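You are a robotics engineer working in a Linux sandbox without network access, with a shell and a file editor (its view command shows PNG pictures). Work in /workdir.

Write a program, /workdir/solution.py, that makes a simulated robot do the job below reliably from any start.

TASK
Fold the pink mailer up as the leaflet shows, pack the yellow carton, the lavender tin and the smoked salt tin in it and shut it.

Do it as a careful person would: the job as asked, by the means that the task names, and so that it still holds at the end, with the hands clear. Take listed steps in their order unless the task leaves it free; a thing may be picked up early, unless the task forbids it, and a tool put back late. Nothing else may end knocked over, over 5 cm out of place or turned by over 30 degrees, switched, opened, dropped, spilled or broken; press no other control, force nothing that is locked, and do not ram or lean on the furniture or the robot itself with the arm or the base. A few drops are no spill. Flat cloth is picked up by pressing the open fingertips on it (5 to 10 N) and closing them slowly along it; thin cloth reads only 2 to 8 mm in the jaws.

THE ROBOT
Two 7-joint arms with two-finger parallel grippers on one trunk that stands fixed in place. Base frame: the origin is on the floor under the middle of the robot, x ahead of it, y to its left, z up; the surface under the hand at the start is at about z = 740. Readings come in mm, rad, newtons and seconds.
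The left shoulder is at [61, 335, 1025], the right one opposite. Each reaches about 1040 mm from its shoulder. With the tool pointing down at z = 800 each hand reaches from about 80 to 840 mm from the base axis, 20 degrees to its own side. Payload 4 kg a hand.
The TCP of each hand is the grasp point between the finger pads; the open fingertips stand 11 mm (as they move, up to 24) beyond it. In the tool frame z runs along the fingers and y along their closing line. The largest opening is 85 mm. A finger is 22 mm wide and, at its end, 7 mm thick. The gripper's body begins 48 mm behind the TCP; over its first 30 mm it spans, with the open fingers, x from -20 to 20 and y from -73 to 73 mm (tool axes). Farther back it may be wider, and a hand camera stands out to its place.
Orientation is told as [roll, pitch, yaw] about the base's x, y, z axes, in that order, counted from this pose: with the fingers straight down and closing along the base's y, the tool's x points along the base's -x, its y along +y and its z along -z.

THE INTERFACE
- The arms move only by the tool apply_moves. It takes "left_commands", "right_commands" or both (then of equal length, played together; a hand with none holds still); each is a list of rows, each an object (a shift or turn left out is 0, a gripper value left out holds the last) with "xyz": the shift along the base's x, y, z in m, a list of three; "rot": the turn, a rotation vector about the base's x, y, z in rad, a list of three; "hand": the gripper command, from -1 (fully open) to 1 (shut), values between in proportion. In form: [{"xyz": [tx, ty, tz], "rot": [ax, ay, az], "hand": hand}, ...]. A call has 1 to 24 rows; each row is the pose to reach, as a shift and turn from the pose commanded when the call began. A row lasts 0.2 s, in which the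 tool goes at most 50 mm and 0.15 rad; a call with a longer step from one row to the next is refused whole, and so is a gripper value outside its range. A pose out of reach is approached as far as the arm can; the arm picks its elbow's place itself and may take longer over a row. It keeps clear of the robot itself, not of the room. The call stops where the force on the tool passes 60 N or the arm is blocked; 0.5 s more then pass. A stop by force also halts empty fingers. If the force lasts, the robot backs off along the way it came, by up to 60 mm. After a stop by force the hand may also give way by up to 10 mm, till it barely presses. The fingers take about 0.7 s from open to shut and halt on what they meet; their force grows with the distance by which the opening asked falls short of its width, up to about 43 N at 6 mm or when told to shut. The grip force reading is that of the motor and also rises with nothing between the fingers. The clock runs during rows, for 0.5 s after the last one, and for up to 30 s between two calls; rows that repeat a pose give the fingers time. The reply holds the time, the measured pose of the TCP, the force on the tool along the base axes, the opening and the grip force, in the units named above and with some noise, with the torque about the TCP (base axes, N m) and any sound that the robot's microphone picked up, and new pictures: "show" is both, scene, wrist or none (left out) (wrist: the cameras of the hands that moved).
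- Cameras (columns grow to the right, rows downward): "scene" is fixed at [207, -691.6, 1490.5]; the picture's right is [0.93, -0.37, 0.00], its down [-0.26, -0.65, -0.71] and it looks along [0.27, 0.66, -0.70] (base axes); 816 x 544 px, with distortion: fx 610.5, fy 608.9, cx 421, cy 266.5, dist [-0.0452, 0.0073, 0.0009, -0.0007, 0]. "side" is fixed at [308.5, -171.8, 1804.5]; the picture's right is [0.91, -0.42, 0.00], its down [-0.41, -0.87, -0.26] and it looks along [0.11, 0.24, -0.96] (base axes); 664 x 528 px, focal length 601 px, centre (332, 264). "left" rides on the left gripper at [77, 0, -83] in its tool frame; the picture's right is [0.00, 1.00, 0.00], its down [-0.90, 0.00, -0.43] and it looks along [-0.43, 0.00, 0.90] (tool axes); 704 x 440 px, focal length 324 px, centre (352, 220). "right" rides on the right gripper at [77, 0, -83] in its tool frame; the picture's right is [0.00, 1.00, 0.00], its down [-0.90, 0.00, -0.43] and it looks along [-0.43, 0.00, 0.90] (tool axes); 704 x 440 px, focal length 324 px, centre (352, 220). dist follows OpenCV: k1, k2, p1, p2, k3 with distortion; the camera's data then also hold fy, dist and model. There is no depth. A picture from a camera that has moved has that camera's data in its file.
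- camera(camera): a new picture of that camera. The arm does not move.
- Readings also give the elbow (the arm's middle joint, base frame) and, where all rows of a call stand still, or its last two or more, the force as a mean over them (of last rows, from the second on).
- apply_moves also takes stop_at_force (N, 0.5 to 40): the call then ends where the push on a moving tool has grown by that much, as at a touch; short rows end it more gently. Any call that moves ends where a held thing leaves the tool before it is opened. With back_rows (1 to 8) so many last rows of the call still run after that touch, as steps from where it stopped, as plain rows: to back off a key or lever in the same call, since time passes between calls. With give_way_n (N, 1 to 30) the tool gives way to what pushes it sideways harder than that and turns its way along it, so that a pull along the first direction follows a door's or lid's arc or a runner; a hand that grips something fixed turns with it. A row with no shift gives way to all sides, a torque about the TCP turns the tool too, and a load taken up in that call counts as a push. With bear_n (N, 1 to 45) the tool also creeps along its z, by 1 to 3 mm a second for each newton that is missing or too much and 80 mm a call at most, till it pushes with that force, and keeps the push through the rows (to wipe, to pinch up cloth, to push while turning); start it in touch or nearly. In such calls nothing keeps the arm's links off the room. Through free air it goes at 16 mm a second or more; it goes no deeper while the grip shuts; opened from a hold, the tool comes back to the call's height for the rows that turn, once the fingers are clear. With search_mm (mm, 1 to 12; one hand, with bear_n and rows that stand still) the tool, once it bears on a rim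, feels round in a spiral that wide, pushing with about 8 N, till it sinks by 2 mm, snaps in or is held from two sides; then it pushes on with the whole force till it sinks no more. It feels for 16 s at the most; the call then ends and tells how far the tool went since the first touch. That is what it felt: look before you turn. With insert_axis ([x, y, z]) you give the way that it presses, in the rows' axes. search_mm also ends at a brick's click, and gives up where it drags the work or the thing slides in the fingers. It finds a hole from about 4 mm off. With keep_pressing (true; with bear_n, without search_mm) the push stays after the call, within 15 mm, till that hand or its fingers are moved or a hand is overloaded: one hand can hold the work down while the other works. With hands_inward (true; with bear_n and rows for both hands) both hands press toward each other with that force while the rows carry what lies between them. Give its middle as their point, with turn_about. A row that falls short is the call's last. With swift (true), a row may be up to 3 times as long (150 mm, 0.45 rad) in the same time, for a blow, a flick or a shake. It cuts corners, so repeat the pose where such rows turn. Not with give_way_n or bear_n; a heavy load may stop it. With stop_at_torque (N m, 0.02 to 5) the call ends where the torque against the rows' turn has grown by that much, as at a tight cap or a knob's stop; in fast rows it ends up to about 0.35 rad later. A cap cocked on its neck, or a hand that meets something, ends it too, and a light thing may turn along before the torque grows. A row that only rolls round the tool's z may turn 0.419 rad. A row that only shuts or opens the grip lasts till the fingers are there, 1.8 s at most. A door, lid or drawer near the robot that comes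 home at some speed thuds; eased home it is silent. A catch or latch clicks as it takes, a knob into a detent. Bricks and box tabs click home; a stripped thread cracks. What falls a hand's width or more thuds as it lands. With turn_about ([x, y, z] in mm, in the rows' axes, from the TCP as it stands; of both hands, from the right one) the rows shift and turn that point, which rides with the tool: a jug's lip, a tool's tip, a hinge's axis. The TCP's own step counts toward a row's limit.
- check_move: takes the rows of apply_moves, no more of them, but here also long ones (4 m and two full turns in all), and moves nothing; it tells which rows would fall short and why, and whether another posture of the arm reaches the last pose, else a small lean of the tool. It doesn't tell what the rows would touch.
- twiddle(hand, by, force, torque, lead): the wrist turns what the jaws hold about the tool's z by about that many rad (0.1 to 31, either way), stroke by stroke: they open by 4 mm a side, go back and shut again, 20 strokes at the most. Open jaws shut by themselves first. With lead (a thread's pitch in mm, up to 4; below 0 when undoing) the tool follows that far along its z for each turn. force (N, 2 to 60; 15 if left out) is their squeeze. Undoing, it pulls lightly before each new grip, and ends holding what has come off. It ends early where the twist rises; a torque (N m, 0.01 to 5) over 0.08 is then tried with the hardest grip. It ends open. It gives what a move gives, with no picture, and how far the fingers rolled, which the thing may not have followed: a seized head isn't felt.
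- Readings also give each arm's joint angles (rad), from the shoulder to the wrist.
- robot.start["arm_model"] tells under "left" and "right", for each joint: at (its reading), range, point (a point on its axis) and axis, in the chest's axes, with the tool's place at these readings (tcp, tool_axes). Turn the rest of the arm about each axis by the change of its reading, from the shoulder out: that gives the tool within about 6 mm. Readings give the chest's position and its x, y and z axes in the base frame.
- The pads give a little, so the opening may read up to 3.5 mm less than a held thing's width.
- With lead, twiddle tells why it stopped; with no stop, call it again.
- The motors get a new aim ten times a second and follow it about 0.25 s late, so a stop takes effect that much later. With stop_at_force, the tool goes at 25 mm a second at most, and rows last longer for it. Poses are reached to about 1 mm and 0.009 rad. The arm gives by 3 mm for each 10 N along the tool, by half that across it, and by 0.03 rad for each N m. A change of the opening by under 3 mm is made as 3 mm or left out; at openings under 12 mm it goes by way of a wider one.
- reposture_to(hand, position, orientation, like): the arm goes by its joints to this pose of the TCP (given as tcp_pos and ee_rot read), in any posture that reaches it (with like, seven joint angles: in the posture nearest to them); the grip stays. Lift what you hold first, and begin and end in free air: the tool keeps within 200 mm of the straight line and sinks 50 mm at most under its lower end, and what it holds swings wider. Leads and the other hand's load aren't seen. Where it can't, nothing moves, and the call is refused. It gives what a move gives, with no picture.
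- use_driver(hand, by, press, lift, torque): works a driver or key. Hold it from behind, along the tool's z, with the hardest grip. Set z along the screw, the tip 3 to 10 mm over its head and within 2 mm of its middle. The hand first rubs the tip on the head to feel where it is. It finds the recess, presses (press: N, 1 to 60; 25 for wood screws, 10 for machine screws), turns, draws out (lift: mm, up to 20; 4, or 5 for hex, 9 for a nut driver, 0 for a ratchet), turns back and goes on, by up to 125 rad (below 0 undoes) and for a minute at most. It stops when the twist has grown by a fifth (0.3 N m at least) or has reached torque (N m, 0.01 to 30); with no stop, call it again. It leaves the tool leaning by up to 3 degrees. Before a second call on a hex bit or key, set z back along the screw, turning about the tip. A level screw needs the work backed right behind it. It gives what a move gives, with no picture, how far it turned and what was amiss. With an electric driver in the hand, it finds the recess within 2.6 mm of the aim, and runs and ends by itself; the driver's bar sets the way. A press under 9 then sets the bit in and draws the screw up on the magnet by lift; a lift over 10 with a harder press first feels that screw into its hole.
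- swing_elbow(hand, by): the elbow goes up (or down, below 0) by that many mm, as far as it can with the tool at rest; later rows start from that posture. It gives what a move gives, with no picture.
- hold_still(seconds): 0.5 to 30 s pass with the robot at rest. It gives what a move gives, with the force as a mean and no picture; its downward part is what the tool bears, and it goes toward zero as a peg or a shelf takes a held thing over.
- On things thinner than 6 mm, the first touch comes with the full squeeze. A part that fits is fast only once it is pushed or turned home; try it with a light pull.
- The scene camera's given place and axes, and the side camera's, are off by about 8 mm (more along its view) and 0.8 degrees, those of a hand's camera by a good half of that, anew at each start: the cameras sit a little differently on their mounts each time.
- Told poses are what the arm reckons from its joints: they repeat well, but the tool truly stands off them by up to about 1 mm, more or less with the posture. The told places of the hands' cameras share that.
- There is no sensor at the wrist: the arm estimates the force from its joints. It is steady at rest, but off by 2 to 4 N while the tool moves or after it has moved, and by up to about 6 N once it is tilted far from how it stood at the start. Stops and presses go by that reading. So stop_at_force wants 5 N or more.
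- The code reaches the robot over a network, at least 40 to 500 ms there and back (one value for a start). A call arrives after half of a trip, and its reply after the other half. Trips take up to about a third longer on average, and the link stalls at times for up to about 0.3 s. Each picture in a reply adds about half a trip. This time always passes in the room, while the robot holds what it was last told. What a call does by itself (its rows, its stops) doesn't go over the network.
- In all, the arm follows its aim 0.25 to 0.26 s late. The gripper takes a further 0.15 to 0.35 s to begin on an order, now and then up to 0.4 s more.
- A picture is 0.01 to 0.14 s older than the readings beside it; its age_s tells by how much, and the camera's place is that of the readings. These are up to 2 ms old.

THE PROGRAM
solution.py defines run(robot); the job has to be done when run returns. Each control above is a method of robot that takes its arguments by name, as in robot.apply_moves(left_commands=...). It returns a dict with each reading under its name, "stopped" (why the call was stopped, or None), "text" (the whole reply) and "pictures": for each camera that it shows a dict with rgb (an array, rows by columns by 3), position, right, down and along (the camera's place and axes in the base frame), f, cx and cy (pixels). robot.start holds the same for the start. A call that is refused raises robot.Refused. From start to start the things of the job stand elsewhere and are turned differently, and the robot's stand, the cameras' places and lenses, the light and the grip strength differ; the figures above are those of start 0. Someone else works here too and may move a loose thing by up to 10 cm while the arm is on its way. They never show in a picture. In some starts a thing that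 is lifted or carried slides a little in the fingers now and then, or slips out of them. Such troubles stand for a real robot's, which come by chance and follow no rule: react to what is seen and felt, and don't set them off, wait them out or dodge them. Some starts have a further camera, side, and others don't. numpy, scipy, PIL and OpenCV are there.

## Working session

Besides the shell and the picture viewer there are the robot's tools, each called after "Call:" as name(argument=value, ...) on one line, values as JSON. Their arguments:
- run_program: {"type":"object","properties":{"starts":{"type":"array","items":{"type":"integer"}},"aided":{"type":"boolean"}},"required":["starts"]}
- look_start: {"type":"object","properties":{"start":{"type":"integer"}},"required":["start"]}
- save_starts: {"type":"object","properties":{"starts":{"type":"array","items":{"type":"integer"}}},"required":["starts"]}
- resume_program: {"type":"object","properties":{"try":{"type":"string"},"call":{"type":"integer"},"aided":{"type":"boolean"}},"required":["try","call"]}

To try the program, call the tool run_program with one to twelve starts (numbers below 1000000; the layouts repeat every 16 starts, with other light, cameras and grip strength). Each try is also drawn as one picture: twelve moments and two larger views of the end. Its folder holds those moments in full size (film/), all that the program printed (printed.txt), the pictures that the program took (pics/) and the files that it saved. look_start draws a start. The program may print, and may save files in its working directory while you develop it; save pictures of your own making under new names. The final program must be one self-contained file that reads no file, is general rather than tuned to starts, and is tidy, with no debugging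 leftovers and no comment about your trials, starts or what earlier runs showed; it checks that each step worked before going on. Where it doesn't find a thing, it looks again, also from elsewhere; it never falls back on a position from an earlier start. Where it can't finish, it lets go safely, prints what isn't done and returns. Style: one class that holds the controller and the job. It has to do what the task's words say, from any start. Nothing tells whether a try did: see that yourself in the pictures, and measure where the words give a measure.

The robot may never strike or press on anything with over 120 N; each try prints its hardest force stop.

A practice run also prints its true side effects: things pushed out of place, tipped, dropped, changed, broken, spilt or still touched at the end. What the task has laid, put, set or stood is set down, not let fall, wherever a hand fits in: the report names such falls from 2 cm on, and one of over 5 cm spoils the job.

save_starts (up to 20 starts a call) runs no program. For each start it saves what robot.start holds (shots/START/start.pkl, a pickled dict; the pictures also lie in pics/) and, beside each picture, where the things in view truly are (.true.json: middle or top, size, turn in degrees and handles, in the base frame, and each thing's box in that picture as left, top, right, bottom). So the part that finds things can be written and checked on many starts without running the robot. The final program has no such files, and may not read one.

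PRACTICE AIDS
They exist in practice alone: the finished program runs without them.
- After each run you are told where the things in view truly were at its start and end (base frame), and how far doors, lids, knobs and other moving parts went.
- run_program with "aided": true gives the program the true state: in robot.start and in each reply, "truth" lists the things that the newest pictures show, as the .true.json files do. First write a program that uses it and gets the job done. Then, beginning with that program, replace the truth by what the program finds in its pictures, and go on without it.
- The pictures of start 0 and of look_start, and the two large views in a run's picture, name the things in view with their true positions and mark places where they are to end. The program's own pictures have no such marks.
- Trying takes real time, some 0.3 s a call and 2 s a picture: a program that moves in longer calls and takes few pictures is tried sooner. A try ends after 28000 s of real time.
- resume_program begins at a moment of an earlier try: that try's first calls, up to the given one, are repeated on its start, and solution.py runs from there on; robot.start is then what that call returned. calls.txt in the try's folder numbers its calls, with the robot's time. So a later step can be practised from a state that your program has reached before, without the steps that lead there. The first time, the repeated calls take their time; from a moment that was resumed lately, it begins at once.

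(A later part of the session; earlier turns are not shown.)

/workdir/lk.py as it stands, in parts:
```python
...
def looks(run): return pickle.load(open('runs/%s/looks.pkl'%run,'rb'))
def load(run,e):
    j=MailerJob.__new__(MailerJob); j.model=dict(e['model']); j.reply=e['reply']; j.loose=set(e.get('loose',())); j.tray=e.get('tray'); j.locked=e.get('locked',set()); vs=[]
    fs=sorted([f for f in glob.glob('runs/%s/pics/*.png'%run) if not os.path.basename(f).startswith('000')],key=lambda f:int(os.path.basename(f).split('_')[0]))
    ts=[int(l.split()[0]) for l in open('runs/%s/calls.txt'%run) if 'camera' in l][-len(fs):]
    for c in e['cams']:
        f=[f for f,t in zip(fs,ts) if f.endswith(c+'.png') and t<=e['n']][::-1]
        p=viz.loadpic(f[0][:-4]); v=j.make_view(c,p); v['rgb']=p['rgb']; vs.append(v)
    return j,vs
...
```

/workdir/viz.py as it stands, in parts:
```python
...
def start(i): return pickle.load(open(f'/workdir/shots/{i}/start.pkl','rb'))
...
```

View /workdir/runs/046_start23/film.png

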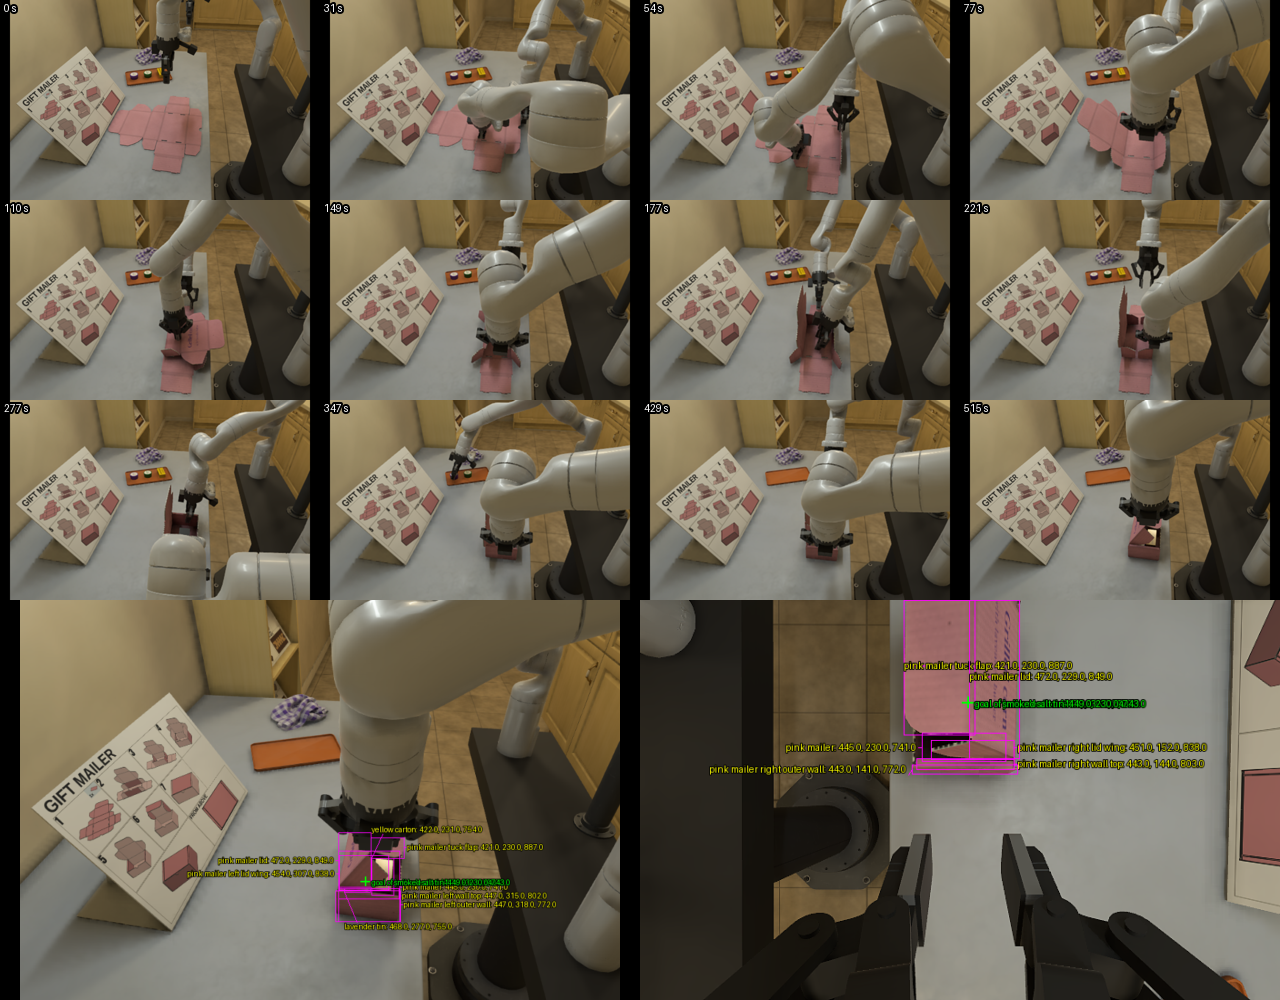

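```bash
cd /workdir && python3 - <<'E'
import pickle,numpy as np,glob
np.set_printoptions(precision=2,suppress=True,linewidth=200)
for r in ['046_start23','046_start30','046_start28','046_start25']:
    L=pickle.load(open('runs/%s/looks.pkl'%r,'rb'))
    print(r)
    for e in L:
        q=e['reply']
        if e['n']<112: print(e['n'],''.join(c[0] for c in e['cams']),np.array(q['right_joint angles']),'| L',np.array(q['left_joint angles']))
E
python3 - <<'E'
import pickle
d=pickle.load(open('/workdir/shots/0/start.pkl','rb'))
for h in ('left','right'):
    print([j['range'] for j in d['arm_model'][h]['joints']] if 'joints' in d['arm_model'][h] else d['arm_model'][h])
E
sed -n '/===== setting the back/,/===== folding the left ears/p' runs/046_start23/log.txt | cut -c1-200
```

```text
046_start23
14 r [ 0.69  0.78 -0.53  1.39  0.41  1.08 -1.31] | L [-0.65  1.23 -1.11  1.74  0.78  0.7   2.53]
23 lr [-0.21  0.9  -1.2   1.65  0.67  0.84  0.48] | L [-0.88  0.71 -0.96  1.75  0.16  0.97  1.53]
27 l [ 0.43  1.02 -0.84  1.56  0.87  0.6   0.03] | L [-1.14  0.67 -1.    1.85  0.15  0.99  1.7 ]
41 lr [-0.02  0.86 -1.15  1.66  0.7   0.78  0.32] | L [-1.02  0.62 -0.83  1.81  0.02  1.    1.82]
44 l [-0.08  1.13 -0.96  1.75  0.91  0.44  0.4 ] | L [-1.02  0.62 -0.83  1.81  0.02  1.    1.82]
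56 lr [-0.02  0.87 -1.14  1.62  0.68  0.79  0.35] | L [-0.99  0.63 -0.81  1.77  0.03  1.02  1.82]
59 r [-0.02  0.87 -1.14  1.62  0.68  0.79  0.35] | L [-0.98  0.99 -0.68  1.76  0.13  0.79  1.93]
68 lr [-0.01  0.87 -1.13  1.62  0.67  0.78  0.36] | L [-0.99  0.64 -0.82  1.77  0.04  1.02  1.81]
71 r [-0.01  0.87 -1.13  1.62  0.67  0.79  0.36] | L [ 0.06  0.66 -0.27  2.23  1.62  0.26  1.23]
83 lr [ 0.9   0.61  0.48  1.62  2.28 -0.92 -1.57] | L [-0.96  0.65 -0.8   1.74  0.03  1.03  1.81]
86 l [ 1.34  1.15  0.74  1.09  2.6  -0.92 -0.69] | L [-0.96  0.65 -0.8   1.74  0.03  1.03  1.81]
98 lr [ 1.13  0.7   0.87  1.64  2.05 -1.1  -1.42] | L [-1.15  0.89 -1.25  1.74  0.44  1.11  1.4 ]
102 r [ 1.16  0.67  0.88  1.71  2.06 -1.06 -1.41] | L [-0.81  0.87 -0.94  2.17  0.63  0.48  1.05]
107 r [ 0.8   0.61  0.61  1.94  1.87 -0.97 -0.95] | L [-0.81  0.87 -0.95  2.16  0.63  0.49  1.06]
046_start30
14 l [ 0.35  1.38 -1.21  1.26  1.25  0.77  1.62] | L [-0.72  0.53 -0.59  1.88  0.38  0.84  1.07]
23 lr [ 0.17  0.96 -1.14  1.45  0.77  0.87  0.24] | L [-1.14  0.75 -0.89  1.64  0.16  1.15  1.85]
27 l [ 0.54  1.02 -0.88  1.6   1.02  0.6  -0.24] | L [-1.31  0.59 -0.98  1.96  0.1   1.01  1.89]
41 lr [ 0.16  0.92 -1.17  1.57  0.82  0.82  0.12] | L [-1.17  0.65 -0.81  1.76  0.07  1.1   1.97]
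44 l [ 0.12  1.13 -0.94  1.72  1.07  0.41  0.1 ] | L [-1.17  0.65 -0.81  1.76  0.07  1.1   1.97]
56 lr [ 0.17  0.92 -1.15  1.56  0.81  0.81  0.14] | L [-1.17  0.65 -0.81  1.75  0.07  1.11  1.98]
59 r [ 0.17  0.92 -1.15  1.56  0.81  0.81  0.14] | L [-1.13  1.   -0.67  1.71  0.18  0.89  2.05]
68 lr [ 0.17  0.91 -1.15  1.56  0.81  0.82  0.13] | L [-1.17  0.66 -0.81  1.74  0.07  1.11  1.96]
71 r [ 0.17  0.91 -1.15  1.56  0.81  0.82  0.13] | L [-0.29  0.67 -0.44  2.38  2.01  0.33  1.06]
83 lr [ 1.07  0.65  0.5   1.56  2.29 -0.88 -1.74] | L [-1.12  0.65 -0.76  1.71  0.04  1.12  1.99]
86 l [ 1.37  1.26  0.77  0.79  2.6  -1.11 -0.89] | L [-1.12  0.65 -0.76  1.71  0.04  1.12  1.99]
98 lr [ 1.27  0.73  0.85  1.59  2.05 -1.03 -1.6 ] | L [-1.37  1.16 -1.59  1.71  0.75  1.4   1.27]
102 r [ 1.29  0.71  0.85  1.61  2.06 -1.03 -1.59] | L [-1.2   1.18 -1.36  2.19  1.07  0.89  0.81]
107 r [ 0.97  0.62  0.58  1.91  1.82 -0.87 -1.09] | L [-1.2   1.18 -1.35  2.18  1.05  0.89  0.83]
046_start28
14 r [ 0.78  0.51 -0.33  1.83  0.21  0.84 -0.71] | L [-0.61  0.99 -0.88  2.2   0.73  0.24  2.45]
23 lr [-0.19  0.53 -0.97  2.04  0.18  0.51  0.77] | L [-1.06  0.47 -1.01  2.13 -0.06  0.79  1.71]
27 l [ 0.78  0.79 -0.4   1.77  0.31  0.3   0.27] | L [-1.35  0.49 -0.99  2.09  0.01  0.93  1.94]
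41 lr [ 0.16  0.63 -0.76  1.75  0.19  0.59  0.68] | L [-1.07  0.56 -0.81  1.9  -0.02  0.97  1.89]
44 l [ 0.08  0.95 -0.67  1.9   0.32  0.19  0.83] | L [-1.07  0.56 -0.81  1.9  -0.02  0.97  1.89]
56 lr [ 0.14  0.64 -0.78  1.75  0.2   0.6   0.68] | L [-1.05  0.56 -0.8   1.89 -0.03  0.98  1.89]
59 r [ 0.14  0.64 -0.78  1.75  0.2   0.6   0.68] | L [-1.01  0.95 -0.66  1.86  0.11  0.72  1.98]
68 lr [ 0.15  0.64 -0.76  1.75  0.17  0.6   0.7 ] | L [-1.06  0.57 -0.82  1.88 -0.01  0.98  1.88]
71 r [ 0.15  0.63 -0.76  1.75  0.17  0.6   0.7 ] | L [ 0.04  0.65 -0.34  2.35  1.91  0.31  0.94]
83 lr [ 0.1   0.69 -0.86  1.71  0.32  0.64  0.59] | L [-1.02  0.57 -0.78  1.86 -0.03  0.98  1.9 ]
86 l [ 0.79  1.13 -0.68  1.15  1.02  1.08  1.49] | L [-1.02  0.57 -0.78  1.86 -0.03  0.98  1.9 ]
98 lr [ 0.12  0.68 -0.84  1.72  0.3   0.63  0.6 ] | L [-1.26  0.88 -1.33  1.85  0.47  1.09  1.38]
102 r [ 0.11  0.67 -0.85  1.75  0.3   0.61  0.59] | L [-0.84  0.84 -0.96  2.26  0.69  0.43  0.99]
107 r [-0.28  0.8  -1.05  2.    0.42  0.35  0.71] | L [-0.84  0.84 -0.96  2.26  0.69  0.43  0.99]
046_start25
14 r [ 1.37  0.68  0.03  1.46 -0.02  1.   -1.48] | L [-1.03  1.41 -1.39  2.33  1.39  0.82  1.96]
23 lr [ 0.24  0.44 -0.76  2.05  0.09  0.41  0.59] | L [-1.59  0.87 -1.59  2.19  0.51  1.04  1.29]
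27 l [ 0.94  0.74 -0.33  1.87  0.31  0.21  0.13] | L [-1.7   0.89 -1.62  2.22  0.52  1.07  1.34]
41 lr [ 0.16  0.6  -0.79  1.81  0.21  0.56  0.63] | L [-1.36  0.89 -1.42  1.95  0.51  1.07  1.33]
44 l [ 0.1   0.93 -0.67  1.96  0.35  0.14  0.79] | L [-1.36  0.89 -1.42  1.96  0.51  1.07  1.33]
53 lr [ 0.12  0.64 -0.85  1.8   0.3   0.57  0.56] | L [-1.34  0.88 -1.4   1.94  0.49  1.07  1.35]
56 l [ 0.06  0.96 -0.73  1.93  0.47  0.2   0.74] | L [-1.34  0.88 -1.4   1.94  0.49  1.07  1.35]
68 lr [ 0.13  0.61 -0.86  1.84  0.3   0.56  0.53] | L [-1.38  0.88 -1.42  1.98  0.49  1.06  1.35]
71 r [ 0.13  0.61 -0.86  1.84  0.3   0.56  0.53] | L [-1.34  1.16 -1.09  2.02  0.73  0.78  1.38]
80 lr [ 0.13  0.61 -0.85  1.84  0.29  0.55  0.55] | L [-1.38  0.86 -1.41  1.98  0.48  1.06  1.35]
83 r [ 0.13  0.61 -0.85  1.84  0.29  0.55  0.55] | L [-0.3   0.88 -0.96  2.41  1.76  0.83  0.95]
95 lr [ 0.06  0.68 -0.96  1.8   0.44  0.6   0.43] | L [-1.33  0.85 -1.36  1.94  0.44  1.04  1.39]
98 l [ 0.77  1.13 -0.78  1.26  1.13  1.09  1.43] | L [-1.33  0.84 -1.36  1.94  0.45  1.04  1.39]
110 lr [ 0.06  0.68 -0.96  1.82  0.45  0.59  0.42] | L [-1.35  0.86 -1.39  1.96  0.47  1.06  1.36]
{'at': [0.0946, 0.32132, -0.5236, 1.44688, 0.1597, 1.41546, 2.52043], 'range': [[-3.05433, 3.05433], [-2.19911, 2.19911], [-3.05433, 3.05433], [0.03491, 2.53073], [-3.05433, 3.05433], [-2.04204, 2.04204], [-3.05433, 3.05433]], 'point': [[60.0, 330.0, -128.4], [60.5, 335.3, 0.0], [127.2, 335.4, 199.6], [189.8, 323.9, 400.2], [353.8, 198.9, 369.1], [438.8, 137.9, 352.8], [438.8, 137.6, 185.4]], 'axis': [[0.0, 0.0, -1.0], [0.0945, 0.9955, 0.0], [0.3143, -0.0298, 0.9488], [0.5542, 0.8173, -0.1579], [0.8037, -0.5747, -0.1541], [0.5816, 0.8135, -0.0007], [0.0002, -0.001, -1.0]], 'slides': [False, False, False, False, False, False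, False], 'tcp': [438.8, 137.4, 43.3], 'tool_axes': [[-1.0, -0.0005, -0.0002], [-0.0005, 1.0, -0.001], [0.0002, -0.001, -1.0]]}
{'at': [0.48956, 0.51295, 1.09397, 1.41441, -0.45466, 1.48144, -2.55254], 'range': [[-3.05433, 3.05433], [-2.19911, 2.19911], [-3.05433, 3.05433], [0.03491, 2.53073], [-3.05433, 3.05433], [-2.04204, 2.04204], [-3.05433, 3.05433]], 'point': [[60.0, -330.0, -128.4], [62.5, -334.7, 0.0], [156.7, -291.8, 183.3], [250.8, -238.3, 363.8], [426.5, -348.7, 342.9], [514.4, -407.1, 333.7], [515.0, -406.9, 166.3]], 'axis': [[0.0, 0.0, 1.0], [-0.4703, 0.8825, 0.0], [-0.4332, -0.2308, -0.8713], [0.4673, 0.7691, -0.4361], [-0.8288, 0.5528, 0.0868], [0.555, 0.8319, 0.0016], [-0.0029, 0.0001, 1.0]], 'slides': [False, False, False, False, False, False, False], 'tcp': [515.4, -406.9, 24.2], 'tool_axes': [[-1.0, -0.0007, -0.0029], [-0.0007, 1.0, -0.0001], [0.0029, -0.0001, -1.0]]}
[41 80s] ===== setting the back wall
[42 83s]   go L [-148.7  -20.7  150. ] F[-0.  -0.9 -0.3] o29.7 R [182.3   0.1  30.7] F[ 2.6 -1.  -1.7] o66.4
[43 85s]   go L [-148.5  -21.1  150.3] F[ 0.5 -1.  -0.2] o29.7 R [180.5   1.3   7.9] F[ 8.8 -3.6 27.7] o68.3
[44 85s] LOOK l sup 0.91 cpu 0.0 x=465 y=233 yaw=-89 front=51 back=41
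[46 92s]   go L [-9.9 19.1 41.1] F[0.4 0.5 3.6] o0.0 R [181.    1.9   7.9] F[ 8.5 -3.7 27.8] o68.3
[47 93s]   go L [-9.4 13.3 30.3] F[-4.4  6.3 53.4] o0.0 R [180.9   1.9   7.9] F[ 7.9 -3.1 27.2] o68.3
[49 100s]   go L [-9.3  7.  17.1] F[-2.7 -2.4 35.1] o0.0 R [180.9   1.9   7.9] F[ 8. -3. 27.] o68.3
[51 116s]   go L [-198.6  135.4  180.1] F[ 0.2 -0.7 -0.9] o0.0 R [180.7   2.    7.8] F[ 6.8 -3.3 27.4] o68.3
[52 117s] STOP stopped in row 2 (right hand): the held thing left the tool; the commanded pose is now the measured one
[53 118s]   go L [-199.1  134.4  180. ] F[ 1.6  0.1 -1. ] o0.0 R [185.4   0.3  65.9] F[ 1.2 -1.1 -0.6] o67.2
[53 118s]   go L [-199.1  134.4  180. ] F[ 1.6  0.1 -1. ] o0.0 R [185.4   0.3  65.9] F[ 1.2 -1.1 -0.6] o67.2
[54 120s]   go L [-151.2  -12.3  150.1] F[ 0.7 -1.   0.4] o30.0 R [150.  -18.4 150.6] F[ 1.4  0.8 -0.8] o30.0
[56 120s] LOOK lr sup 0.88 cpu 0.6 x=466 y=232 yaw=-89 front=44 back=102 lbe=-46 rbe=-45
[56 120s] ===== setting the front wall
[57 122s]   go L [-182.3   -0.6   30.1] F[0.9 0.4 0.6] o66.4 R [149.4 -19.6 150.6] F[ 1.6  0.8 -0.8] o30.0
[58 124s]   go L [-181.6    0.7    7.6] F[ 0.6 -3.3 34.7] o68.9 R [149.8 -20.1 150.8] F[ 2.2  0.2 -0.6] o30.0
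[59 124s] LOOK r sup 0.89 cpu 0.0 x=466 y=232 yaw=-88 front=44 back=101 lbe=-46 rbe=-45
[60 129s]   go L [-181.5    2.     8. ] F[ 1.4 -1.8 34.9] o68.9 R [ 25.3 -23.6  38.2] F[-0.4 -2.9  0.7] o0.0
[61 130s]   go L [-181.5    2.     7.8] F[ 0.8 -0.6 33.2] o69.1 R [23.4 -8.7 27.3] F[ 8.4 -8.6 24.3] o0.0
[63 145s]   go L [-181.5    2.2    7.7] F[ 1.2 -0.8 33.7] o69.1 R [ 24.4 -83.8  35.5] F[ 2.5 -0.3  0.3] o0.0
[64 146s] STOP stopped in row 2 (left hand): the held thing left the tool; the commanded pose is now the measured one
[65 147s]   go L [-185.8    0.4   65.5] F[ 0.8  2.4 -0.1] o66.4 R [ 40.6 -94.8 109.5] F[ 1.  -0.6  0.4] o0.0
[65 147s]   go L [-185.8    0.4   65.5] F[ 0.8  2.4 -0.1] o66.4 R [ 40.6 -94.8 109.5] F[ 1.  -0.6  0.4] o0.0
[66 148s]   go L [-150.3  -10.6  150.6] F[ 0.3 -0.7 -1. ] o29.7 R [150.4 -18.8 150.1] F[ 1.3 -0.4 -0.6] o29.7
[68 148s] LOOK lr sup 0.94 cpu 0.7 x=477 y=234 yaw=-86 front=94 back=100 lfe=-34 lbe=-46 rfe=-35 rbe=-46
[68 148s] ===== folding the right ears
[69 153s]   go L [-16.9  -0.5  27.4] F[ 0.5 -2.7  0.9] o56.7 R [149.2 -36.7 150. ] F[ 1.8 -0.  -0.4] o29.7
[70 155s]   go L [-17.    0.8   5.7] F[-1.3 -4.7 33.1] o58.1 R [149.5 -37.1 150.2] F[ 2.1  0.2 -0.3] o29.7
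[71 155s] LOOK r sup 0.95 cpu 0.0 x=477 y=234 yaw=-86 front=94 back=100 lfe=-34 lbe=-46 rfe=-34 rbe=-44
[72 159s]   go L [-16.2   0.4   5.7] F[-1.2 -4.5 33.1] o59.1 R [174.3 -60.2 100.3] F[ 3.9 -2.1 -0.1] o0.0
[74 165s]   go L [-16.2   0.5   5.6] F[-1.  -4.2 32.9] o58.9 R [ 60.7 -32.8  13.2] F[ 3.9  0.2 -0.2] o0.0
[75 167s]   go L [-16.2   0.5   5.7] F[-1.4 -4.7 33.1] o59.1 R [159.   -0.5  25.2] F[ 2.1 -1.5 -0.9] o0.0
[77 174s]   go L [-16.5  -0.8   5.4] F[-0.9 -5.6 32.4] o59.1 R [60.3 31.9 13.5] F[ 1.5 -1.1  0.2] o0.0
[78 176s]   go L [-16.5  -0.7   5.4] F[-0.9 -5.4 32.6] o59.1 R [159.6  -1.   25.3] F[ 1.9  0.5 -1.4] o0.0
[79 178s] STOP stopped in row 3 (left hand): the held thing left the tool; the commanded pose is now the measured one
[80 179s]   go L [-16.8 -39.7 113.7] F[ 0.5 -0.7 -0.9] o55.9 R [184.7 -15.3 100.3] F[ 1.8 -1.2 -1.4] o0.0
[80 179s]   go L [-16.8 -39.7 113.7] F[ 0.5 -0.7 -0.9] o55.9 R [184.7 -15.3 100.3] F[ 1.8 -1.2 -1.4] o0.0
[81 183s]   go L [-150.6   -4.3  150. ] F[ 1.7 -0.1 -0.3] o29.7 R [148.  -25.2 149.8] F[ 3.9 -0.1 -0.2] o30.8
[83 183s] LOOK lr sup 0.92 cpu 0.7 x=474 y=234 yaw=-88 front=85 back=86 lfe=-34 lbe=-44 rfe=86 rbe=94
[83 183s] ===== folding the left ears
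```

```bash
cd /workdir && for r in 046_start25 046_start28 046_start30 045_start9 045_start2 045_start4; do echo == $r; sed -n '/===== setting the back/,/===== folding the right ears/p' runs/$r/log.txt | cut -c1-170 | grep -v "held thing" | awk '/STOP|LOOK lr/ || /F\[[^]]* [2-6][0-9]\.[0-9 ]\] o0.0/'; done
```

```text
== 046_start25
[47 99s] STOP stopped in row 4 (left hand): the force on the tool passed its limit at 60 N (the readings are from after the 
[53 111s] LOOK lr sup 0.88 cpu 0.7 x=393 y=229 yaw=-85 front=52 back=78 lbe=-7 rbe=-6
[59 124s]   go L [-10.9  10.2  30.5] F[-6.5  8.2 51.6] o0.0 R [181.3   1.1   7.6] F[ 6.3 -6.1 29.5] o69.6
[61 130s]   go L [-11.1   4.   17. ] F[-5.3 -1.9 44.3] o0.0 R [181.3   1.1   7.6] F[ 6.1 -6.3 29.2] o69.6
[68 150s] LOOK lr sup 0.89 cpu 0.7 x=393 y=230 yaw=-85 front=43 back=102 lbe=-46 rbe=-45
[73 160s]   go L [-181.5    1.9    7.2] F[-0.9 -1.7 35.6] o70.4 R [23.3 -8.9 28.6] F[  8.9 -10.1  29.9] o0.0
[80 178s] LOOK lr sup 0.95 cpu 0.7 x=404 y=232 yaw=-82 front=94 back=100 lfe=-35 lbe=-46 rfe=-35 rbe=-44
== 046_start28
[47 102s]   go L [-9.4 13.3 30.9] F[-4.3  9.  47.1] o0.0 R [182.1   1.9   8. ] F[ 7.5 -4.3 28.5] o68.4
[49 109s]   go L [-9.4  6.2 16.4] F[-2.1 -3.6 40.3] o0.0 R [182.    1.9   8. ] F[ 7.7 -4.1 28.6] o68.4
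[56 129s] LOOK lr sup 0.87 cpu 0.7 x=429 y=229 yaw=-89 front=45 back=102 lbe=-46 rbe=-45
[61 139s]   go L [-181.2    2.3    7.2] F[-1.1  2.4 38.6] o68.4 R [ 24.  -10.1  29. ] F[ 10.  -10.8  28.4] o0.0
[68 158s] LOOK lr sup 0.95 cpu 0.7 x=437 y=231 yaw=-87 front=94 back=100 lfe=-36 lbe=-46 rfe=-36 rbe=-45
== 046_start30
[47 106s]   go L [-9.5 14.1 31. ] F[-3.8  5.5 47.8] o0.0 R [180.8   1.3   7.9] F[ 7.7 -2.9 24.6] o70.1
[49 113s]   go L [-9.5  7.3 17. ] F[-2.2 -3.1 39.5] o0.0 R [180.8   1.2   7.9] F[ 7.5 -3.  24.4] o70.4
[56 133s] LOOK lr sup 0.87 cpu 0.7 x=429 y=308 yaw=-89 front=45 back=102 lbe=-47 rbe=-45
[61 143s]   go L [-181.9    2.2    7.6] F[ 0.2 -0.3 33.9] o71.2 R [23.2 -8.2 29.4] F[ 7.2 -9.2 24.4] o0.0
[68 161s] LOOK lr sup 0.94 cpu 0.7 x=439 y=309 yaw=-86 front=91 back=100 lfe=-24 lbe=-46 rfe=-24 rbe=-45
== 045_start9
[47 90s] STOP stopped in row 4 (left hand): the force on the tool passed its limit at 60 N (the readings are from after the 
[53 102s] LOOK lr sup 0.92 cpu 0.4 x=395 y=232 yaw=-85 front=54 back=73 lbe=-1 rbe=-1
[59 114s] STOP stopped in row 4 (left hand): the force on the tool passed its limit at 60 N (the readings are from after the 
[65 126s] LOOK lr sup 0.93 cpu 0.4 x=379 y=232 yaw=-81 front=54 back=76 lbe=-2 rbe=-2
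[71 138s] STOP stopped in row 4 (left hand): the force on the tool passed its limit at 64 N (the readings are from after the 
[77 149s] LOOK lr sup 0.17 cpu 0.4 x=365(344) y=234(229) yaw=-76 front=54 back=86(77) lbe=-15(0) rbe=-52(0)
[85 152s] LOOK lr sup 0.93 cpu 0.5 x=345 y=229 yaw=-76 front=54 back=78 lbe=-1 rbe=-1
== 045_start2
[47 98s]   go L [-8.9 25.3 23.4] F[-2.8  9.4 54.1] o0.0 R [181.4   1.9   7.8] F[ 8.1 -1.7 26.7] o68.8
[54 123s] LOOK lr sup 0.86 cpu 0.4 x=420 y=272 yaw=-87 front=45 back=101 lbe=-46 rbe=-46
[59 133s]   go L [-181.     3.9    8. ] F[-0.3 -0.8 37.1] o68.3 R [23.2 -9.2 29.3] F[ 8.4 -8.2 26. ] o0.0
[66 152s] LOOK lr sup 0.94 cpu 0.4 x=428 y=273 yaw=-85 front=94 back=100 lfe=-33 lbe=-46 rfe=-34 rbe=-46
== 045_start4
[47 103s]   go L [-9.1 22.8 23.9] F[-3.   5.4 54.3] o0.0 R [180.8   0.    7.9] F[ 5.3 -3.  25. ] o71.9
[54 128s] LOOK lr sup 0.88 cpu 0.4 x=429 y=320 yaw=-89 front=47 back=101 lbe=-47 rbe=-46
[59 140s]   go L [-181.8    0.7    7.2] F[ 2.1 -0.9 30. ] o73.7 R [23.9 -9.7 28.8] F[ 8.7 -5.8 26.4] o0.0
[66 158s] LOOK lr sup 0.94 cpu 0.4 x=440 y=322 yaw=-86 front=92 back=100 lfe=-27 lbe=-46 rfe=-27 rbe=-46
```

```bash
cd /workdir && cat dry.py; cat runs/046_start25/printed.txt; cat runs/046_start30/printed.txt | tail -22
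```

```text
"""python3 dry.py START [all]: the job against a perfect robot; prints reach, arm and panel clearances"""
import numpy as np, geo, sys, viz, os
ns={}; exec(open('job.py').read(),ns); globals().update(ns)
np.set_printoptions(precision=0, suppress=True, linewidth=200)
def dist(q, model):
    out={}; rots,shifts=panel_frames(model)
    for i,n in enumerate(PANELS):
        p=(q-shifts[i])@rots[i]; d=(p@PLANES[i,:,:3].T-PLANES[i,:,3]); d2=d[:,:8][:,abs(PLANES[i,:8,2])<.5].max(1); dz=abs(p[:,2]-1.5)-1.5
        out[n]=np.where((d2>0)|(dz>0),np.hypot(np.maximum(d2,0),np.maximum(dz,0)),np.maximum(d2,dz))
    return out
class Fake:
    class Refused(Exception): pass
    def __init__(s,start):
        s.start=dict(start); s.r=dict(start); s.n=0; s.notes={}
        s.pose={h:(np.array(start[h+'_tcp_pos'],float),Rotation.from_euler('xyz',start[h+'_ee_rot']).as_matrix()@TOOL_DOWN) for h in SIDES}; s.op={h:85 for h in SIDES}
    def reply(s):
        for h,(p,R) in s.pose.items():
            s.r[h+'_tcp_pos']=p.tolist(); s.r[h+'_ee_rot']=Rotation.from_matrix(R@TOOL_DOWN).as_euler('xyz').tolist(); s.r[h+'_contact_force']=[0,0,20]
            f=[x.function for x in __import__('inspect').stack(0)]
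            s.r[h+'_opening']=max(s.op[h], 9 if 'grip_side' in f else 3 if 'pinch_front' in f or 'fold_tuck' in f else (80 if s.op[h]>70 else 47) if 'pack' in f else 0)
        s.r.update(text='heard: click',stopped=None,pictures={}); return dict(s.r)
    def hold_still(s,seconds): s.r['clock']+=seconds; return s.reply()
    def reposture_to(s,hand,position,orientation,like):
        s.pose[hand]=(np.array(position),Rotation.from_euler('xyz',orientation).as_matrix()@TOOL_DOWN); return s.reply()
    def apply_moves(s,left_commands=None,right_commands=None,**kw):
        b=s.job; cmds={h:c for h,c in (('left',left_commands),('right',right_commands)) if c}; base=dict(s.pose); n=len(next(iter(cmds.values())))
        st=[x for x in __import__('inspect').stack(0) if x.function not in('apply_moves','go','press','<lambda>')][0]; where='%s:%d'%(st.function,st.lineno); notes=s.notes.setdefault((b.what,where),{})
        for i in range(n):
            prev=dict(s.pose)
            for h,c in cmds.items():
                s.pose[h]=(base[h][0]+np.array(c[i]['xyz'])*1000,Rotation.from_rotvec(c[i]['rot']).as_matrix()@base[h][1]); s.op[h]=(1-c[i]['hand'])*42.5
                assert -1<=c[i]['hand']<=1 and np.linalg.norm(s.pose[h][0]-prev[h][0])<50 and Rotation.from_matrix(s.pose[h][1]@prev[h][1].T).magnitude()<.15,(where,i)
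                d=b.stretch(h,s.pose[h])
                if not 250<d<732: notes.setdefault(h[0]+' REACH',[]).append(d)
                hd=split_axes(s.pose[h][1],SIDES[h])[2]*SIDES[h]
                if not -95<hd<212: notes.setdefault(h[0]+' HEADING',[]).append(hd)
            for h in cmds if PANEL(where,b.what) else ():
                pts,names=geo.gripper(s.op[h]); pts,names=pts[::3],names[::3]
                for f in (1.0,0.5):
                    if f<1 and np.linalg.norm(s.pose[h][0]-prev[h][0])<12: break
                    p=f*s.pose[h][0]+(1-f)*prev[h][0]; R=s.pose[h][1]; q=pts@R.T+p+R[:,2]*tip_length(s.op[h]); ds=dist(q,b.model); ds['table']=q[:,2]-740
                    for pn,d in ds.items():
                        for part in set(names[d<3]):
                            if part in('tip','finger') and pn in('table','floor'): continue
                            notes.setdefault('%s %s~%s'%(h[0],part,pn if ' ' not in pn else ''.join(w[0] for w in pn.split())),[]).append(d[names==part].min())
            a,c=[s.pose[h][0][None]-np.linspace(-20,310,23)[:,None]*s.pose[h][1][:,2] for h in SIDES]; rad=np.interp(np.linspace(-20,310,23),[-20,20,60,310],[15,30,52,52])
            gap=(np.linalg.norm(a[:,None]-c[None],axis=2)-rad[:,None]-rad[None]).min()
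            if gap<6: notes.setdefault('ARMS',[]).append(gap)
        s.r['clock']+=0.2*n+0.9; return s.reply()
class Dry(MailerJob):
    what=''
    def survey(s):
        T=s.T; m=T['pink mailer']; s.model.update(x=m['centre'][0],y=m['centre'][1],yaw=m['yaw']); t=T['smoked salt tin']
        s.tray=np.array([*t['centre'][:2],t['yaw']]); s.items={n:np.array([*T[n]['centre'][:2],T[n]['yaw']]) for n in ITEMS}
        c=panel_corners(s.model)[...,0]; s.span=c.min(),c.max(); x,y=np.array([s.model['x'],s.model['y']])+78*polar(s.model['yaw']+90)
        s.take_posture({h:s.in_base((x-40,y-170*k,130),lean((0,-k),25,(0,k)),30) for h,k in SIDES.items()})
        print('span',np.array(s.span),'tray',s.tray,'W',[tuple(round(v) for v in s.work_place(*a).values())[:2] for a in ((60,302,230),(75,190,268),(75,150,268),(75,150,150))])
    def look(s,*hands,folds=None):
        s.robot.r['clock']+=0.8*len(hands)
        for k in folds or ():
            if 'outer' in k and s.model[k]<25: s.model[k]=40
            if 'ear' in k and folds[k][1]==0: s.model[k]=-40
        if s.locked: s.model['back']=89
        return True
    def spot_item(s,name,hand=0):
        if 'room' in s.what: s.items[name]=np.array([*s.at((-47,23,0),TOOL_DOWN)[0][:2],0])
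        return True
    def attempt(s,what,*a,**k): s.what=what; super().attempt(what,*a,**k)
ALL=len(sys.argv)>2
PANEL=lambda where,what: ALL or 'raising' in what and where.split(':')[0] in('inspect',)
for i in map(int,sys.argv[1].split(',')):
    r=Fake(viz.start(i)); j=Dry(r); r.job=j; j.T=viz.truth(i); print('== start',i,end=' '); j.run(); print('   time %.0f'%r.r['clock'])
    for (what,where),n in r.notes.items():
        if n: print('  ',what.split(' the ')[-1],where,'; '.join('%s %s'%(k,'%.0f..%.0f'%(min(v),max(v)) if k[2:] in('REACH','HEADING') else '%.0f'%min(v)) for k,v in n.items()))
survey 20s x=312 y=215 yaw=-99 tray [ 392. -232.    0.]
11-23 48s front wall x1 sup 0.89 front=65(66)
23-41 86s back wall x1 sup 0.91 front=53(53) back=40(40)
setting the back wall: stopped in row 4 (left hand): the force on the tool passed its limit at 60 N (the readings are from after the stop); the commanded pose is now the measured one
41-68 150s back wall x2 sup 0.89 front=43(43) back=102(101) lbe=-46(-45) rbe=-45(-45)
68-80 178s front wall x1 sup 0.95 front=94(94) lfe=-35(-35) rfe=-35(-35)
80-95 214s right ears x1 sup 0.91 front=85(85) back=83(83) rfe=85(85) rbe=96(95)
95-110 250s left ears x1 sup 0.92 lfe=87(87) lbe=86(86)
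110-135 298s right wall x1 sup 0.90 ro=89(90) rt=90(89) ri=90(91)
135-159 348s left wall x1 sup 0.95 lo=89(90) lt=90(93) li=90(86)
159-176 375s yellow carton x1 sup 0.90
176-193 402s lavender tin x1 sup 0.89
193-201 418s second tin x1 sup 0.91
201-218 444s smoked salt tin x1 sup 0.91
218-228 466s left wing x1 sup 0.92 lw=88(88)
228-237 489s tuck flap x1 sup 0.93 tuck=64(64)
237-248 518s right wing x1 sup 0.92 rw=93(93)
248-296 618s lid x3 sup 0.81 lid=40(37) tuck=91(65)
Not done: shutting it (shutting the lid did not work).
survey 30s x=464 y=307 yaw=-155 tray [ 448. -112.  160.]
11-23 55s front wall x1 sup 0.83 front=64(64)
23-41 94s back wall x1 sup 0.92 front=55(55) back=39(40)
41-56 133s back wall x1 sup 0.87 front=45(45) back=102(101) lbe=-47(-45) rbe=-45(-45)
56-68 161s front wall x1 sup 0.94 front=91(91) lfe=-24(-24) rfe=-24(-24)
68-83 197s right ears x1 sup 0.88 front=82(82) back=83(83) rfe=86(86) rbe=94(93)
83-98 230s left ears x1 sup 0.92 lfe=86(86) lbe=85(86)
98-123 276s right wall x1 sup 0.92 ro=89(90) rt=90(87) ri=90(92)
123-147 323s left wall x1 sup 0.93 lo=89(90) lt=90(93) li=90(86)
147-168 349s yellow carton x1 sup 0.92
168-185 373s lavender tin x1 sup 0.93
185-193 387s second tin x1 sup 0.92
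193-210 410s smoked salt tin x1 sup 0.93
210-220 431s left wing x1 sup 0.93 lw=88(87)
220-229 453s tuck flap x1 sup 0.93 tuck=65(65)
229-240 479s right wing x1 sup 0.92 rw=89(89)
240-255 511s lid x1 sup 0.94 lid=87(91) tuck=89(88)
The mailer is folded, packed and shut.
```

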